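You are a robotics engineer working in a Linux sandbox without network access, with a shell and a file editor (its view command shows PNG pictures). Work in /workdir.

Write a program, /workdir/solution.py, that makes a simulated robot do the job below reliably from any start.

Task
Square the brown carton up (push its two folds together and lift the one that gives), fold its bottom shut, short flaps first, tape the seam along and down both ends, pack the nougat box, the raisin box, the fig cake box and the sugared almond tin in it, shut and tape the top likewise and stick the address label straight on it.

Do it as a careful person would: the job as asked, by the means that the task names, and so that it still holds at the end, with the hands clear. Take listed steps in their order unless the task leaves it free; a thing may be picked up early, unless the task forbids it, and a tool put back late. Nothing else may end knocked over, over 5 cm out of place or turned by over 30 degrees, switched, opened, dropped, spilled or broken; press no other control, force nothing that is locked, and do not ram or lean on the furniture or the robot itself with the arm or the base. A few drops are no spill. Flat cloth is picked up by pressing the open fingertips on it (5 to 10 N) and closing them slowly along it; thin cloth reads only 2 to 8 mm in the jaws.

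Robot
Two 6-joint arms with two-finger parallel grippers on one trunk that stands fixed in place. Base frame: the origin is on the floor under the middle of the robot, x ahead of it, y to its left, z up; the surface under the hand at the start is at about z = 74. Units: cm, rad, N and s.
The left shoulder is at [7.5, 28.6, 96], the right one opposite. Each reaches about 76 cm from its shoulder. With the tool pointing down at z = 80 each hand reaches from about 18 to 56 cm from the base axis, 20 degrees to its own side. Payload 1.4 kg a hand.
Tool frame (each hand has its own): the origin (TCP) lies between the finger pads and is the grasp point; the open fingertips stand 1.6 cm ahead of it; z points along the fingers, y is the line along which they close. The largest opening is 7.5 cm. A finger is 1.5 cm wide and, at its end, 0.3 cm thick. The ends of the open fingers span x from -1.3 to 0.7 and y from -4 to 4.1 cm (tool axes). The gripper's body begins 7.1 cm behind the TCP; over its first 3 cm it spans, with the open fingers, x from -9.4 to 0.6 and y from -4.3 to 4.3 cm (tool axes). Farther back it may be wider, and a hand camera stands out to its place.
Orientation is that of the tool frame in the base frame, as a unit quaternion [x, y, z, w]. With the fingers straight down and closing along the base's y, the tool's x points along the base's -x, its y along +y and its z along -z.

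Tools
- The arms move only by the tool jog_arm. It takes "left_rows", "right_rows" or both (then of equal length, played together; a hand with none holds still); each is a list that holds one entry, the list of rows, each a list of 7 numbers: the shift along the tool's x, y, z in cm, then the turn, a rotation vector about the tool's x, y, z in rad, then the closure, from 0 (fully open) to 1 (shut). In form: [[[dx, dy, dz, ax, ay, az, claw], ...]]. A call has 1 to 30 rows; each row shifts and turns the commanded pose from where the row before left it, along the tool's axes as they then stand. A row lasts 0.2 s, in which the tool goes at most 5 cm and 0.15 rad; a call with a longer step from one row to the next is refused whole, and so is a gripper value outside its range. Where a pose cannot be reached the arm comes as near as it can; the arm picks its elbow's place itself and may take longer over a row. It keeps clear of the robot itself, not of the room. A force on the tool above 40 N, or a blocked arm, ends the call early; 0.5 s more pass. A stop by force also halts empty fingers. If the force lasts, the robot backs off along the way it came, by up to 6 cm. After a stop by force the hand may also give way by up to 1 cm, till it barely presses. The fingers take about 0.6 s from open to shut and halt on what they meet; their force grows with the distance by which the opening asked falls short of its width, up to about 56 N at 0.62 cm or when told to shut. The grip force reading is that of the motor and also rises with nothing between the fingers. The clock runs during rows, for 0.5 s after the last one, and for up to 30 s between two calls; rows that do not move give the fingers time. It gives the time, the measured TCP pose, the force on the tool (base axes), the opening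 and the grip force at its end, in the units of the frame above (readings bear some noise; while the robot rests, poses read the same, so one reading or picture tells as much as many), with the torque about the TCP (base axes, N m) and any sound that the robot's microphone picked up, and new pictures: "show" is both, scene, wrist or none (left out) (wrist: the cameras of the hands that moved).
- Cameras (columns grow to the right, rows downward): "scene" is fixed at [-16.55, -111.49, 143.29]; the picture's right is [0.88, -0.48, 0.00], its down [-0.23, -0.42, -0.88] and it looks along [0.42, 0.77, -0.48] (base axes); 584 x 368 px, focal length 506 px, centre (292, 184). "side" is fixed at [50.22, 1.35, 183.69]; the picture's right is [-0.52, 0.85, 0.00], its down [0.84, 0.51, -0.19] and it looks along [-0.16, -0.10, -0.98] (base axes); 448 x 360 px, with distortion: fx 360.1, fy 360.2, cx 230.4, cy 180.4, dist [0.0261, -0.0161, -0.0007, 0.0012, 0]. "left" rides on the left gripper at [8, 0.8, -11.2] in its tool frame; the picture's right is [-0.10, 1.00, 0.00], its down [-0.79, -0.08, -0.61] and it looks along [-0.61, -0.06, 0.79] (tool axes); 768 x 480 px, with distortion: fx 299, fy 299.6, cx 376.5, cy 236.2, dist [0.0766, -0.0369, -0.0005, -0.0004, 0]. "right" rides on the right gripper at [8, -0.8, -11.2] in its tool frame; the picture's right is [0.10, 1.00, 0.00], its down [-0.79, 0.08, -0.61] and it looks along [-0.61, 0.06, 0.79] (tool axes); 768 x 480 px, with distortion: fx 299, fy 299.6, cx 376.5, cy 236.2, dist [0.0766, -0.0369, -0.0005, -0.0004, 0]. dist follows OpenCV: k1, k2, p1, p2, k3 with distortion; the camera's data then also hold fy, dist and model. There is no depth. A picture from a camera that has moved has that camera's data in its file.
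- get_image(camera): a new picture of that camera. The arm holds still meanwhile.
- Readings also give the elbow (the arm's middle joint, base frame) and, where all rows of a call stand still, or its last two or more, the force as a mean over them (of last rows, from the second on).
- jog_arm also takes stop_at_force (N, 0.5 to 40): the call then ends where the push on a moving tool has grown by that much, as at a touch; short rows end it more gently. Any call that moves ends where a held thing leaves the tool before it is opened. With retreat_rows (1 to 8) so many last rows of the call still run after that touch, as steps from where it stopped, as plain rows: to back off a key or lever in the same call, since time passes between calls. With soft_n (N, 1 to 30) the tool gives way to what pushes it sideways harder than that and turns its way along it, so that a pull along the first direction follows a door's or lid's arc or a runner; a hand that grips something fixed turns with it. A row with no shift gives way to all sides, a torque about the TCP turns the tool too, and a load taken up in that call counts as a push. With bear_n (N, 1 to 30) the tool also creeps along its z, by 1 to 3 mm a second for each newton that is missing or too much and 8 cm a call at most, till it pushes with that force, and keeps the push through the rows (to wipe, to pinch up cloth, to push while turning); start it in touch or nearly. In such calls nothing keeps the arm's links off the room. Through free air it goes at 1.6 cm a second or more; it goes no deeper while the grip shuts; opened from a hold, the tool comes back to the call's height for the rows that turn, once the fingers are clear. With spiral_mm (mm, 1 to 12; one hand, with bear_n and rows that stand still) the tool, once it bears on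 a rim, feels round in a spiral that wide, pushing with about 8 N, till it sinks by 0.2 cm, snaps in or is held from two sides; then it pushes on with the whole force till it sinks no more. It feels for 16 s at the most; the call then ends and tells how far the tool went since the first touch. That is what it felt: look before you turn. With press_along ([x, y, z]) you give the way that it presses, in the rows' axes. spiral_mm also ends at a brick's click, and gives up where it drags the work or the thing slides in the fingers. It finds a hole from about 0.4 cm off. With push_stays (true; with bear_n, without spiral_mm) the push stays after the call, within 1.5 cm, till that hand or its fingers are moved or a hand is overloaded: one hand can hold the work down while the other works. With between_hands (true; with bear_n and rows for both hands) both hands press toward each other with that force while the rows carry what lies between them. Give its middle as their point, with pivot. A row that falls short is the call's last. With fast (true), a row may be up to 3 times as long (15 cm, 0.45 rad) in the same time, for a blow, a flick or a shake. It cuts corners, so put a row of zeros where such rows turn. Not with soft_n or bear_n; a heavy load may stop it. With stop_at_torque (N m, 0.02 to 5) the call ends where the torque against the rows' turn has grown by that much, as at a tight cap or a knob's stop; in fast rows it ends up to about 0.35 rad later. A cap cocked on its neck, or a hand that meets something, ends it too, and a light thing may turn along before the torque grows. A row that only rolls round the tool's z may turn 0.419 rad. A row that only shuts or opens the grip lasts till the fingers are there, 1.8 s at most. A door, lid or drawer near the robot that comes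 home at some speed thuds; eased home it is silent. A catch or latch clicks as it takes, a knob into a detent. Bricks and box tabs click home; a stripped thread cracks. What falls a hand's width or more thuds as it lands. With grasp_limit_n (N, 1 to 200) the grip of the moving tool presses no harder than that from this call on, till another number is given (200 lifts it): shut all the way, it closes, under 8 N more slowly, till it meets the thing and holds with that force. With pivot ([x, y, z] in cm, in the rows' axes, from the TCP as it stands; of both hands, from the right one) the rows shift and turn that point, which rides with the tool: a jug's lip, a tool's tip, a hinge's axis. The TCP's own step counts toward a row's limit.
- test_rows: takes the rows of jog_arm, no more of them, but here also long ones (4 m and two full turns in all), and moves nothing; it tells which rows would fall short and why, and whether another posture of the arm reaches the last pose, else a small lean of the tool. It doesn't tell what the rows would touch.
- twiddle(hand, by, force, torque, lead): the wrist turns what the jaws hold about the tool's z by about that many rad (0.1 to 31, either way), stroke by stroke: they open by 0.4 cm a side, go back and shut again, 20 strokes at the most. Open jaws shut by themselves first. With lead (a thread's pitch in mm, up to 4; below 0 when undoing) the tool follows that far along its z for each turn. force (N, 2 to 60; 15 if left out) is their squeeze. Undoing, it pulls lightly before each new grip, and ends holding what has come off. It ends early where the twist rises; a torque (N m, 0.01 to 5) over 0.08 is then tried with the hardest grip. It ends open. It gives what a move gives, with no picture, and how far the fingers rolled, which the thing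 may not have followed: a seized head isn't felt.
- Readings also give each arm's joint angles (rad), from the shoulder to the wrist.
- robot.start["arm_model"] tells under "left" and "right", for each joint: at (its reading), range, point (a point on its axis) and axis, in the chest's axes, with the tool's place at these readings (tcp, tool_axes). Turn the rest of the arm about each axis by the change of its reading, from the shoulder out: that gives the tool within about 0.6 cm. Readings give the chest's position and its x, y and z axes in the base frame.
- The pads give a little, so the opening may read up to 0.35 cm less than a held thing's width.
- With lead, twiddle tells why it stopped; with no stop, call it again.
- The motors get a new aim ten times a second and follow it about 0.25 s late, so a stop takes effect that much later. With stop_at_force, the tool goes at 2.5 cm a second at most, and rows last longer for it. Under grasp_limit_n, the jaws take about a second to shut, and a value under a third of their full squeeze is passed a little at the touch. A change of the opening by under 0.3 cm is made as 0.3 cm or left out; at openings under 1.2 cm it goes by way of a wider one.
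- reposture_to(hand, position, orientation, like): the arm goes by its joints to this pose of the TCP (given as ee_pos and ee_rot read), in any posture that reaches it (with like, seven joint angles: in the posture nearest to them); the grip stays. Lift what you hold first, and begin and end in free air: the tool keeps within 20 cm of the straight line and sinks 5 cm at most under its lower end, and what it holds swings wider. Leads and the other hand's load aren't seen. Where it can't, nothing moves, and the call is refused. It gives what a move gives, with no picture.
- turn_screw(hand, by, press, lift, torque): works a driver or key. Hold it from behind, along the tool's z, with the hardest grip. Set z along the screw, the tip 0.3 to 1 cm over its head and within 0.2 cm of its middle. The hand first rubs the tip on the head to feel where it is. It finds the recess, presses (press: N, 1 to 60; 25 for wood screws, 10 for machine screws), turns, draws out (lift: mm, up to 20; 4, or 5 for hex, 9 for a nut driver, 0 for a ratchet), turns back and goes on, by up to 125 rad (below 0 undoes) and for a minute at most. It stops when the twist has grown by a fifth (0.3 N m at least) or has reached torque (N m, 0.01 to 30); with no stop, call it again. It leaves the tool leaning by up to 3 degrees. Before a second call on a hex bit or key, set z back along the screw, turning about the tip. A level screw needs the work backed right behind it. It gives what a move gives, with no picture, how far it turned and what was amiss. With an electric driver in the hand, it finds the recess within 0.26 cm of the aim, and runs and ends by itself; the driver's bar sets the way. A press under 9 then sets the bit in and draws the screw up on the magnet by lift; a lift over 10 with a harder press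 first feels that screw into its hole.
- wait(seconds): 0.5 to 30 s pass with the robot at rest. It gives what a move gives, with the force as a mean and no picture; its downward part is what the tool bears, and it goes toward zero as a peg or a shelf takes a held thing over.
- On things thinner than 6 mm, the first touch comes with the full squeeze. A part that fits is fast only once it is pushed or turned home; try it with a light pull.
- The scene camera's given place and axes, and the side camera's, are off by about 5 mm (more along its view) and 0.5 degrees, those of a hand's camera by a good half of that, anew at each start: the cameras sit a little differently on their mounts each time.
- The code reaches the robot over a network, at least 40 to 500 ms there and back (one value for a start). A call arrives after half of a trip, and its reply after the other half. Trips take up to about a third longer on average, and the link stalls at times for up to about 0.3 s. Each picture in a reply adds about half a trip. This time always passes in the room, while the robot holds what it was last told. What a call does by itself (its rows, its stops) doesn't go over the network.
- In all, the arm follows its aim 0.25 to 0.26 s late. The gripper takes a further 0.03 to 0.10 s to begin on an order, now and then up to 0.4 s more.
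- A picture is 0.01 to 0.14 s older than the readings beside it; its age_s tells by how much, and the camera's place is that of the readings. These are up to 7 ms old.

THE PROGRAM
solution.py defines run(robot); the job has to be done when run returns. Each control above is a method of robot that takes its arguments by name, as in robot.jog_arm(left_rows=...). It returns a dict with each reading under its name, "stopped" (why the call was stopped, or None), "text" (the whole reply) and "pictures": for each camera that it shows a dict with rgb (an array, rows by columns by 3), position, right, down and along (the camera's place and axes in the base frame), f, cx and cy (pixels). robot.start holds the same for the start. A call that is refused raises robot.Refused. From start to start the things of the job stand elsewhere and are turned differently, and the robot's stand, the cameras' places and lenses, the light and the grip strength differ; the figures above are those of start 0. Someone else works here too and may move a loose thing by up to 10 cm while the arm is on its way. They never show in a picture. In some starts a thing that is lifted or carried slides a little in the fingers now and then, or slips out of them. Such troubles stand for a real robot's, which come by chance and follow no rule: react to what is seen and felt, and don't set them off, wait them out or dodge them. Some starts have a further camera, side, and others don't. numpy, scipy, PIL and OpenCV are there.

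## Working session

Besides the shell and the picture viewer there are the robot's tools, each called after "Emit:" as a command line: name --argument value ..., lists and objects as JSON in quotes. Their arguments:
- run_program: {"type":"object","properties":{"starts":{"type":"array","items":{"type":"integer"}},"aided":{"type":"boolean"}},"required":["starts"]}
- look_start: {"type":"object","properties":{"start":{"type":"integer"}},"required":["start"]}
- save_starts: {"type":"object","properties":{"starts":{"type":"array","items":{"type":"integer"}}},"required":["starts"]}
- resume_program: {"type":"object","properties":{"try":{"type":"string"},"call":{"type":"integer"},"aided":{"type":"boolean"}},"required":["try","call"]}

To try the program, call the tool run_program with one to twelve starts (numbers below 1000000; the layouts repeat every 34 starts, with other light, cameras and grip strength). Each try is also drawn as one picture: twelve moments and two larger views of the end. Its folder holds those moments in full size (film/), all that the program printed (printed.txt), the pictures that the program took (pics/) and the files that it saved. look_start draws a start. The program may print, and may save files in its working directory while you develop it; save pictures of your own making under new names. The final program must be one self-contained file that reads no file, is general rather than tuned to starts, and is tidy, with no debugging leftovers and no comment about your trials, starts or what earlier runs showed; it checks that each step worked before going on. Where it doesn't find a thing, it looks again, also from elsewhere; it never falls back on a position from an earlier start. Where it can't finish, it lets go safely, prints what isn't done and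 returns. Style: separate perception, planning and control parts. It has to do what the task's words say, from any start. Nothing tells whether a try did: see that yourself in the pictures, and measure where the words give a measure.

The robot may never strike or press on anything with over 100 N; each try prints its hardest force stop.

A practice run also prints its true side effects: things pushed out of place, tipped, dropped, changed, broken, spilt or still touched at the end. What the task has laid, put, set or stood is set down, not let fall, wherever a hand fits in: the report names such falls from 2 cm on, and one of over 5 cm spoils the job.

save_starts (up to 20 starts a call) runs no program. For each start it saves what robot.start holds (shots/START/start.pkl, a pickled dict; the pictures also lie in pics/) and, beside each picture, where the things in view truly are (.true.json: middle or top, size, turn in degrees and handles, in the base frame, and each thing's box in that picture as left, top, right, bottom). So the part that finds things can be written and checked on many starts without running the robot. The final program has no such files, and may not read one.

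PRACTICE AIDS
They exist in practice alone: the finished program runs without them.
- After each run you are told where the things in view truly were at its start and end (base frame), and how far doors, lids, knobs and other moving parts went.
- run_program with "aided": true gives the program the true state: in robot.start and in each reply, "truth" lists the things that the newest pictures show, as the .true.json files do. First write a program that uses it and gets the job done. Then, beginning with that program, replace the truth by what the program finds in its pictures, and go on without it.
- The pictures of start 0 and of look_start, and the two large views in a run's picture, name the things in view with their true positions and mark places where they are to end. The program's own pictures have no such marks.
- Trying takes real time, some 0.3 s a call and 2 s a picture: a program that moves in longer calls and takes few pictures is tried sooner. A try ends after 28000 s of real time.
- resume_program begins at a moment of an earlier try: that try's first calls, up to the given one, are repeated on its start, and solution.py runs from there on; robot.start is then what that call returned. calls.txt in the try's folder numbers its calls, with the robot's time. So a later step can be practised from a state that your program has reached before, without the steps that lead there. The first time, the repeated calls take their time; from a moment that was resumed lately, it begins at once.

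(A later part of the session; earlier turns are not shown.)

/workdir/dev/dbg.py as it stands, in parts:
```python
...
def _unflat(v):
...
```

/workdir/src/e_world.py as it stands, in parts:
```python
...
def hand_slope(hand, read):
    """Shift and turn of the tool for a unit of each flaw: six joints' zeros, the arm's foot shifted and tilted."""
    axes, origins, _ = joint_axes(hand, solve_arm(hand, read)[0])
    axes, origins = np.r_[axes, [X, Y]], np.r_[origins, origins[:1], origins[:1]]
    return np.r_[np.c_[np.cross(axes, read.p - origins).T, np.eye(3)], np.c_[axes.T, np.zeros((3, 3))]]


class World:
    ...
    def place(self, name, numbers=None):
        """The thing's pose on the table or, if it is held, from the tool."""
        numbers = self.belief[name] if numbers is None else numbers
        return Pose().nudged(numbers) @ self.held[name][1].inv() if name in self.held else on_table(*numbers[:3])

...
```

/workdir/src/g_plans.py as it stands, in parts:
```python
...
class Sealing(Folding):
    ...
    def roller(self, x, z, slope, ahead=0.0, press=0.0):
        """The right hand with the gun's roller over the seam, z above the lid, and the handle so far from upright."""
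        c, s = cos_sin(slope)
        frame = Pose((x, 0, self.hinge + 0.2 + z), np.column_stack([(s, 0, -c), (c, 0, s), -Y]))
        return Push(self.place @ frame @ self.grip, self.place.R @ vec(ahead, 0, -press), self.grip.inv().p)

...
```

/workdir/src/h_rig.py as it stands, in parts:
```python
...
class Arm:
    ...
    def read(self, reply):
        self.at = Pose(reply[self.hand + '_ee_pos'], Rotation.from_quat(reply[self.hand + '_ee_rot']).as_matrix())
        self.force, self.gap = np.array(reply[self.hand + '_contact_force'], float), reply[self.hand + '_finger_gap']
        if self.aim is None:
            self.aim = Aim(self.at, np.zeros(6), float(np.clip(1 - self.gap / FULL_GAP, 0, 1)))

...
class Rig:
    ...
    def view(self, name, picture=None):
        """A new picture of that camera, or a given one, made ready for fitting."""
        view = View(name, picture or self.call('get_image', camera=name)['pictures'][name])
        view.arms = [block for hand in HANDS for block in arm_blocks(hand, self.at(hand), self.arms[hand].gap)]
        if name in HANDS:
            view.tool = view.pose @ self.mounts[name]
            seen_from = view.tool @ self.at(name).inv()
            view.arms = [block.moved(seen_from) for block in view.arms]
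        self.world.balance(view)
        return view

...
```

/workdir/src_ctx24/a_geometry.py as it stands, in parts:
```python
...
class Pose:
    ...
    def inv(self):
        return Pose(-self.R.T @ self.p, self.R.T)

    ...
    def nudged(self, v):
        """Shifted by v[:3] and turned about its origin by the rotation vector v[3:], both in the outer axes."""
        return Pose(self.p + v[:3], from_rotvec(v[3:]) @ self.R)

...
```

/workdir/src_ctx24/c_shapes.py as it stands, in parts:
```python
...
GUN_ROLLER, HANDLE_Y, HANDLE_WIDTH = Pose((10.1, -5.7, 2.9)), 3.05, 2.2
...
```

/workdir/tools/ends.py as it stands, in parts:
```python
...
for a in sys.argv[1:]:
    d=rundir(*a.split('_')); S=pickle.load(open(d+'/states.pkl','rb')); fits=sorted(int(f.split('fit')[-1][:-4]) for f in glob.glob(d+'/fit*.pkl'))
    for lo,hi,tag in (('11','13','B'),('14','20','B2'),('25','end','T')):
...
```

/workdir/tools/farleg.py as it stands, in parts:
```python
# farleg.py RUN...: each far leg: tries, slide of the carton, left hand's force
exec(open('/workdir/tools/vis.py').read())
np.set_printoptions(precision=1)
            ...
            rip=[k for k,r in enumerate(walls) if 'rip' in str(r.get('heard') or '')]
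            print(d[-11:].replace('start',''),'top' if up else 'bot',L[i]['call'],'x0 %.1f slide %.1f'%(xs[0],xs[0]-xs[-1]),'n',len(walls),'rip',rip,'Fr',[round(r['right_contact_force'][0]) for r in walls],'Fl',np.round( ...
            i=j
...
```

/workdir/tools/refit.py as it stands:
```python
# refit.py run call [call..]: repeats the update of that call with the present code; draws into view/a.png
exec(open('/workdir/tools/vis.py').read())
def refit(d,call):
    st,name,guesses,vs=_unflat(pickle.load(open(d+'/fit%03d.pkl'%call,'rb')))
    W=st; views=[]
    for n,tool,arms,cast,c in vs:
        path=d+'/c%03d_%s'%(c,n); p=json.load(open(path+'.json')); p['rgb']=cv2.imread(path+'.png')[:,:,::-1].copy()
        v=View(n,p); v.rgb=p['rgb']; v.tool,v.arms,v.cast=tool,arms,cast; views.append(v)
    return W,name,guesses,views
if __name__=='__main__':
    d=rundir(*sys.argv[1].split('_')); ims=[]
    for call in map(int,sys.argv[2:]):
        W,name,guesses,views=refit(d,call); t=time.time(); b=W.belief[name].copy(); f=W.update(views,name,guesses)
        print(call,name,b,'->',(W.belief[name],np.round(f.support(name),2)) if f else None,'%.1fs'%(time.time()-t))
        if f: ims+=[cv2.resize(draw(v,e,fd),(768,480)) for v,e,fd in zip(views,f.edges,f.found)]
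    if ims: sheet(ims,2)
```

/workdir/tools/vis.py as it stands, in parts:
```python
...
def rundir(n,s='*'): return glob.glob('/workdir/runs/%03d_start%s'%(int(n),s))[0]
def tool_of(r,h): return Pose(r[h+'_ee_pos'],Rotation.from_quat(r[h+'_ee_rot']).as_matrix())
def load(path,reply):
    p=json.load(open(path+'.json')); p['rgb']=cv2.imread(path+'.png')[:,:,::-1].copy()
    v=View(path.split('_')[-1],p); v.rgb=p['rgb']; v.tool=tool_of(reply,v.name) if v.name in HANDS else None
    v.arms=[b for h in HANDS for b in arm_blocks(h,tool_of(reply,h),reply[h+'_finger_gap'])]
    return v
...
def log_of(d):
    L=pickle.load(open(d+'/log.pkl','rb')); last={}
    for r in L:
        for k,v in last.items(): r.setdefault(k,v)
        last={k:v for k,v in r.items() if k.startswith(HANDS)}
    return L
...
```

```bash
cd /workdir && cat > tools/roller.py <<'EOF'
# roller.py run a b: roller against the BELIEVED carton (for unaided runs)
exec(open('/workdir/tools/vis.py').read())
d=rundir(*sys.argv[1].split('_')); L=log_of(d); np.set_printoptions(precision=1)
a,b=int(sys.argv[2]),int(sys.argv[3])
F=[f for f in sorted(glob.glob(d+'/fit*.pkl')) if a-40<int(f.split('fit')[-1][:-4])<b+60]; Ws=[(int(f.split('fit')[-1][:-4]),_unflat(pickle.load(open(f,'rb')))[0]) for f in F]; Ws=[(c,w) for c,w in Ws if 'gun' in w.held]
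for r in L:
    if a<=r['call']<=b and r['name']!='get_image' and Ws:
        W=min([cw for cw in Ws if cw[0]>=r['call']] or Ws[-1:],key=lambda cw:abs(cw[0]-r['call']))[1]
        tl=lambda h:(lambda t:t.nudged(hand_slope(h,t)@r['flaws'][h]))(tool_of(r,h))
        C=W.place('carton'); G=C.inv()@tl('right')@W.place('gun')@GUN_ROLLER; h=W.shapes['carton'].args[0]
        print(('%d %s roller%s slope %.0f axis%s F%s %s'%(r['call'],[w for w in r['where'].split() if not w.startswith('roll')][0].split(':')[0][-9:],G.p-Z*(h+0.2),math.degrees(math.asin(G.R[0,0])),np.degrees(G.R[[0,2],2]),np.round(r['right_contact_force']).astype(int),r.get('heard') or '')).replace('[ ','[').replace('  ',' ').replace('. ',' '))
EOF
python3 tools/roller.py 124_210 880 896; python3 tools/roller.py 124_210 925 941;  python3 tools/roller.py 124_210 977 996; for s in 200 203 204 205 206 207 208 209; do echo -n "$s: "; sed -n '/tape the top/,/put the tape/p' runs/124_start$s/trace.txt | grep heard | sed 's/ heard /:/; s/, /+/g' | tr '\n' ' '; echo; done
```

```text
880 lay_leg roller[13.2 0.1 -4.5] slope 10 axis[0.5 -0.3] F[1 1 -5] 
881 lay_leg roller[12.7 0.2 -3.9] slope 9 axis[0.7 -0.3] F[2 0 -4] rip
882 lay_leg roller[12.7 0.2 -3.9] slope 9 axis[0.6 -0.4] F[4 -1 -4] 
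883 lay_leg roller[12.8 0.1 -3.5] slope 10 axis[1 -0.5] F[1 1 -5] 
884 lay_leg roller[12.6 -0 -1.3] slope 17 axis[0.9 -0.4] F[6 0 -4] 
885 y_far_leg roller[13.6 -0.2 0.5] slope 27 axis[0.6 -0.2] F[2 -1 -4] 
886 y_far_leg roller[13 -0.1 0.4] slope 27 axis[0.7 -0.3] F[2 -1 -4] 
891 y_far_leg roller[12.4 -0.1 1.1] slope 31 axis[0.5 -0.1] F[2 -2 -5] 
892 y_far_leg roller[9.5 0.5 2.3] slope 32 axis[1.3 -1.3] F[2 0 -2] 
893 y_far_leg roller[9.2 0.5 2.3] slope 32 axis[1.5 -1.6] F[-1 0 -4] 
894 lay_seam roller[9.6 0.4 1.5] slope 29 axis[1.8 -2 ] F[-2 1 3] snap, rip
895 lay_seam roller[7.5 0.1 1.4] slope 23 axis[1.7 -2.2] F[-1 2 4] rip
896 lay_seam roller[3.1 0.2 1.5] slope 18 axis[1.5 -2.5] F[2 -1 4] rip
925 lay_leg roller[13.6 0 -4.8] slope 9 axis[0.2 -0.1] F[0 0 -5] 
926 lay_leg roller[13.5 0 -4.8] slope 9 axis[0.2 -0.1] F[1 0 -4] 
927 lay_leg roller[13  0.2 -3.6] slope 9 axis[0.3 -0 ] F[2 0 -5] rip, snap, rip
928 lay_leg roller[12.9 0.1 -3.7] slope 9 axis[0.3 -0 ] F[2 0 -2] 
929 lay_leg roller[12.7 -0 -4.6] slope 11 axis[0.6 0.1] F[3 0 -5] snap, rip
930 lay_leg roller[12.6 -0 -1.3] slope 18 axis[0.5 0.1] F[6 -1 -4] 
931 y_far_leg roller[13.2 -0.2 0.4] slope 27 axis[0.2 0.4] F[2 -1 -4] 
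936 y_far_leg roller[12.5 -0.1 1.3] slope 31 axis[0.1 0.1] F[1 -1 -4] 
937 y_far_leg roller[8.9 0.3 1.8] slope 30 axis[0.1 -0.8] F[2 -1 -2] 
938 y_far_leg roller[8.9 0.2 2.1] slope 30 axis[0 -0.8] F[-2 0 -4] 
939 lay_seam roller[10  0.4 1.6] slope 27 axis[0.5 -1.2] F[-2 0 3] snap, rip
940 lay_seam roller[8 0.1 1.5] slope 23 axis[1.1 -1 ] F[0 0 5] rip
941 lay_seam roller[5.7 1 1.8] slope 19 axis[0.7 -2.2] F[-3 1 -4] rip
977 lay_leg roller[13.8 0.2 -4.2] slope 10 axis[0.2 -0.2] F[0 0 -4] 
978 lay_leg roller[12.9 0.2 -4.5] slope 9 axis[0.4 -0.3] F[-1 0 -5] rip
979 lay_leg roller[12.8 0.1 -4.4] slope 9 axis[0.4 -0.3] F[4 0 -4] 
980 lay_leg roller[12.7 0 -3.1] slope 12 axis[0.8 -0 ] F[3 1 -5] snap, rip
981 lay_leg roller[12.6 0 -1.5] slope 19 axis[0.7 0.1] F[6 -1 -5] 
982 y_far_leg roller[13 -0.1 0.3] slope 27 axis[0.2 -0 ] F[2 0 -4] 
987 y_far_leg roller[12.4 -0.2 1.4] slope 32 axis[-0  0.1] F[1 -1 -5] 
988 y_far_leg roller[8.5 0.7 1.7] slope 30 axis[0.4 -1.7] F[1 -1 -3] rip
989 y_far_leg roller[8.9 0.3 2.2] slope 29 axis[0.5 -1.5] F[-2 0 -4] 
990 lay_seam roller[10  0.2 1.6] slope 27 axis[0.8 -1.6] F[0 -1 2] 
991 lay_seam roller[8 0.1 1.5] slope 22 axis[0.8 -1.9] F[0 1 3] rip
992 lay_seam roller[5.7 1.1 1.8] slope 18 axis[0.4 -2.7] F[0 0 -4] 
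993 lay_seam roller[4.4 0.9 1.8] slope 18 axis[0.2 -2.3] F[1 -2 -4] 
994 lay_seam roller[6.1 0.5 2.7] slope 19 axis[0.6 -2.1] F[-1 1 -5] 
995 lay_seam roller[6.5 0 1.6] slope 18 axis[0.1 -2.1] F[0 0 6] 
996 lay_seam roller[4.2 0.1 1.6] slope 16 axis[0.6 -2.3] F[2 -1 4] rip
200: #882:rip #883:snap+rip #884:rip #885:rip #895:rip #896:rip #897:rip #903:rip+rip #904:rip #905:rip #929:rip #931:rip #932:snap+rip #934:snap 
203: #902:rip #903:snap+rip #904:snap+rip+snap+rip #905:rip+rip #915:rip #916:rip #917:rip #923:rip+rip #924:rip #925:rip #947:rip #950:rip+snap+rip #952:snap 
204: #814:rip #816:snap+rip #817:rip #826:rip #827:rip #828:rip #834:rip+rip #835:rip #836:rip #859:rip #862:rip #864:snap 
205: #879:rip #880:snap+rip #881:rip #882:rip #891:rip #892:rip #893:rip #899:rip+rip #900:rip #901:rip #924:rip #927:rip #928:snap+rip+snap+rip #929:snap 
206: #907:rip #909:snap+rip #919:rip #920:rip #921:rip #927:rip+rip #928:rip #929:rip #950:rip #953:rip+snap+rip #954:snap+rip #955:snap 
207: #859:rip #861:rip #871:rip #872:rip #873:rip #879:rip+rip #880:rip #881:rip #905:rip #908:rip #910:snap 
208: #822:rip #824:snap+rip #825:rip #834:rip #835:rip #836:rip #842:rip+rip #843:rip #844:rip #868:rip #871:rip #873:snap 
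209: #825:rip #826:snap+rip #827:snap+rip+snap+rip #828:rip #838:rip #839:rip #840:rip #846:rip #847:rip+rip #848:rip #870:rip #873:rip #875:snap 
```

```bash
cd /workdir; cat /tmp/d1.txt | cut -c1-220 | tail -40; echo ------; cat /tmp/d2.txt | cut -c1-220 | tail -40; ps aux | grep dry.py | head
```

```text
32 sim 1181 calls 477 pics 220 cpu 43 fig(39,45) sug(48,43) nou(37,21)!3 slidelr1.0 bring bring | crack177 l trunk:-0.5
------
18 sim 67 calls 32 pics 9 cpu 22 fig(42,34) rai(42,22) nou(53,21)!36 | TROUBLE clear the work area: the left hand cannot reach its place (clear458 park451 set_down408)
17 sim 1175 calls 474 pics 220 cpu 36 fig(36,36) rai(36,27) nou(48,31) slidelr1.0 bring bring | 
agent    26407  0.0  0.0   4320  2672 ?        S    02:35   0:00 grep dry.py
```

```bash
cd /workdir; cat tools/ends.py; ls runs | tail -15; ls runs/124_start200 | head -30; ls runs/124_start200/film
```

```text
# ends.py RUN.. : both end walls after each taping, rectified, best view over the following looks
__name__='x'
exec(open('/workdir/tools/refit.py').read())
ims=[]
for a in sys.argv[1:]:
    d=rundir(*a.split('_')); S=pickle.load(open(d+'/states.pkl','rb')); fits=sorted(int(f.split('fit')[-1][:-4]) for f in glob.glob(d+'/fit*.pkl'))
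    for lo,hi,tag in (('11','13','B'),('14','20','B2'),('25','end','T')):
        if lo not in S: continue
        best={}
        for call in [c for c in fits if S[lo]['call']-1<=c<=S.get(hi,S['end'])['call']]:
            W,name,guesses,views=refit(d,call)
            if name!='carton' or not W.update(views,name,guesses) or len(W.rest('carton'))<5: continue
            B=W.blocks_of('carton')
            for i in (0,6):
                wall=B[i]
                for v in views:
                    cam=W.camera(v)[0]; n=wall.pose.R[:,0]; c=unit(cam.p-wall.pose.p)@n
                    u,w=np.meshgrid(np.arange(-80,80)/12,np.arange(66,-66,-1)/12); P=wall.pose@np.stack([0*u+0.18,u,w],-1); uv=v.project(P.reshape(-1,3),cam)
                    s=c*v.inside(uv).mean()**2*(1-v.hidden(uv,norm(P.reshape(-1,3)-cam.p)).mean())**2/norm(cam.p-wall.pose.p)
                    if c>0.08 and s>best.get(i,(1e-4,))[0]: best[i]=s,cv2.remap(v.rgb[:,:,::-1].copy(),uv.reshape(*u.shape,2).astype(np.float32),None,cv2.INTER_CUBIC)
        for i in (0,6):
            im=best[i][1] if i in best else np.zeros((132,160,3),np.uint8); im=np.clip(im*(110/max(im.mean(),1)),0,255).astype(np.uint8)
            for z in range(-5,6): cv2.line(im,(0,66+12*z),(8 if z%5 else 24,66+12*z),(255,255,255))
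            cv2.putText(im,'%s %s%d'%(a.split('_')[1],tag,i),(30,12),0,.45,(0,255,255),1); ims.append(im)
    while len(ims)%6: ims.append(ims[0]*0)
sheet(ims,6)
123_start55
123_start72
123_start87
124_start200
124_start201
124_start202
124_start203
124_start204
124_start205
124_start206
124_start207
124_start208
124_start209
124_start210
124_start211
c002_right.json
c002_right.png
c004_left.json
c004_left.png
c006_right.json
c006_right.png
c008_left.json
c008_left.png
c010_right.json
c010_right.png
c012_left.json
c012_left.png
c014_right.json
c014_right.png
c016_left.json
c016_left.png
c018_right.json
c018_right.png
c020_left.json
c020_left.png
c021_scene.json
c021_scene.png
c022_side.json
c022_side.png
c024_left.json
c024_left.png
c025_scene.json
c025_scene.png
c026_side.json
c026_side.png
00_0s.png
01_165s.png
02_460s.png
03_609s.png
04_868s.png
05_1008s.png
06_1186s.png
07_1253s.png
08_1333s.png
09_1410s.png
10_1468s.png
11_1511s.png
```

```bash
cd /workdir; grep -n "^class \|^def " src/*.py | cut -c1-140
```

```text
src/a_geometry.py:21:def vec(*a):
src/a_geometry.py:25:def norm(v):
src/a_geometry.py:29:def unit(v):
src/a_geometry.py:34:def cos_sin(degrees):
src/a_geometry.py:38:def from_rotvec(v):
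src/a_geometry.py:42:def rotvec(R):
src/a_geometry.py:46:def rot(axis, degrees):
src/a_geometry.py:50:def wrap(degrees, period=360.0):
src/a_geometry.py:54:def heading(v):
src/a_geometry.py:58:def ramp(v, low, high):
src/a_geometry.py:62:def aim(z, x_hint):
src/a_geometry.py:69:def down(yaw=0.0, tilt=0.0):
src/a_geometry.py:74:class Pose:
src/a_geometry.py:115:def on_table(x, y, yaw=0.0):
src/a_geometry.py:119:def unit_prism(sides):
src/a_geometry.py:135:class Block:
src/b_arms.py:16:def solve_arm(hand, pose):
src/b_arms.py:35:def joint_axes(hand, q):
src/b_arms.py:50:def tool_pose(hand, q):
src/b_arms.py:54:def within_reach(hand, pose):
src/b_arms.py:61:def turns(axis, angles):
src/b_arms.py:70:def hand_balls(gap):
src/b_arms.py:80:def arm_balls(hand, q, own):
src/b_arms.py:96:def arm_blocks(hand, tool, gap):
src/c_shapes.py:14:def rim(blocks):
src/c_shapes.py:20:def carton_blocks(middle, shear=0.0, upper=(0, 0, 0, 0), lower=(0, 0, 0, 0)):
src/c_shapes.py:36:def lying_carton(place, shear=88.0):
src/c_shapes.py:42:def standing_carton(hinge, place, shear, *flaps):
src/c_shapes.py:47:def toppled_carton(place):
src/c_shapes.py:52:class Ware:
src/c_shapes.py:79:def label_blocks(height, foot):
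src/c_shapes.py:83:def feeder_blocks(foot):
src/c_shapes.py:88:def gun_blocks(foot):
src/c_shapes.py:95:def table_blocks(corner):
src/c_shapes.py:101:def poster_blocks(foot):
src/d_vision.py:26:class View:
src/d_vision.py:85:def pick(image, uv):
src/d_vision.py:93:class Outline:
src/d_vision.py:129:class Edges:
src/d_vision.py:177:class Fit:
src/d_vision.py:224:def search(views, poses, blocks, places, yaws, count=4):
src/e_world.py:6:class Belief:
src/e_world.py:41:def hand_slope(hand, read):
src/e_world.py:48:class World:
src/e_world.py:294:def hull(shape, rest, foot):
src/f_room.py:9:def other(hand):
src/f_room.py:13:def tip_at(point, R, own=TIP):
src/f_room.py:18:class Push(Pose):
src/f_room.py:26:def strain(hand, pose):
src/f_room.py:36:def arms_apart(left, right):
src/f_room.py:44:def distances(blocks, points):
src/f_room.py:54:class Room:
src/f_room.py:139:def shortened(path, free, random):
src/g_plans.py:9:def footprint(place, length=LENGTH + 2 * BOARD, width=WIDTH + 2 * BOARD):
src/g_plans.py:14:def shortfall(have, need, scale):
src/g_plans.py:18:class Plan:
src/g_plans.py:88:def tune(world, plans, leeway=()):
src/g_plans.py:122:def best_of(world, plans, enough=0.3):
src/g_plans.py:133:def suits(world, plan, near=(0.8, 0.05)):
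src/g_plans.py:139:class Moving(Plan):
src/g_plans.py:158:class Sliding(Moving):
src/g_plans.py:201:class Squaring(Plan):
src/g_plans.py:258:class Upending(Plan):
src/g_plans.py:310:class Righting(Upending):
src/g_plans.py:319:class Bringing(Moving):
src/g_plans.py:340:class Drawing(Bringing):
src/g_plans.py:353:class Folding(Plan):
src/g_plans.py:383:class Tucking(Folding):
src/g_plans.py:409:def gun_grip(tilt, along):
src/g_plans.py:415:class Sealing(Folding):
src/g_plans.py:505:class Toppling(Plan):
src/g_plans.py:556:def label_pinch(x, z, yaw, roll, tilt=68):
src/g_plans.py:560:class Peeling(Plan):
src/g_plans.py:581:class Labelling(Plan):
src/g_plans.py:600:def goods_grip(ware, along, tilt):
src/g_plans.py:606:def goods_load(ware, grip):
src/g_plans.py:612:def claim(world, name):
src/g_plans.py:619:class Fetching(Plan):
src/g_plans.py:671:class Packing(Plan):
src/g_plans.py:706:class Schedule:
src/h_rig.py:6:class Trouble(Exception):
src/h_rig.py:10:def check(condition, trouble):
src/h_rig.py:15:class Aim:
src/h_rig.py:23:class Arm:
src/h_rig.py:69:class Rig:
src/i_eyes.py:3:def look_pose(hand, x, y, z, yaw, tilt, roll):
src/i_eyes.py:9:class Eyes:
src/j_skills.py:6:class Skill:
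src/j_skills.py:114:class Erecting(Skill):
src/j_skills.py:247:class Closing(Skill):
src/j_skills.py:376:class Handling(Skill):
src/j_skills.py:415:class Filling(Handling):
src/j_skills.py:487:class Taping(Handling):
src/j_skills.py:628:class Sticking(Skill):
src/k_job.py:6:class Job:
src/k_job.py:51:def run(robot):
```

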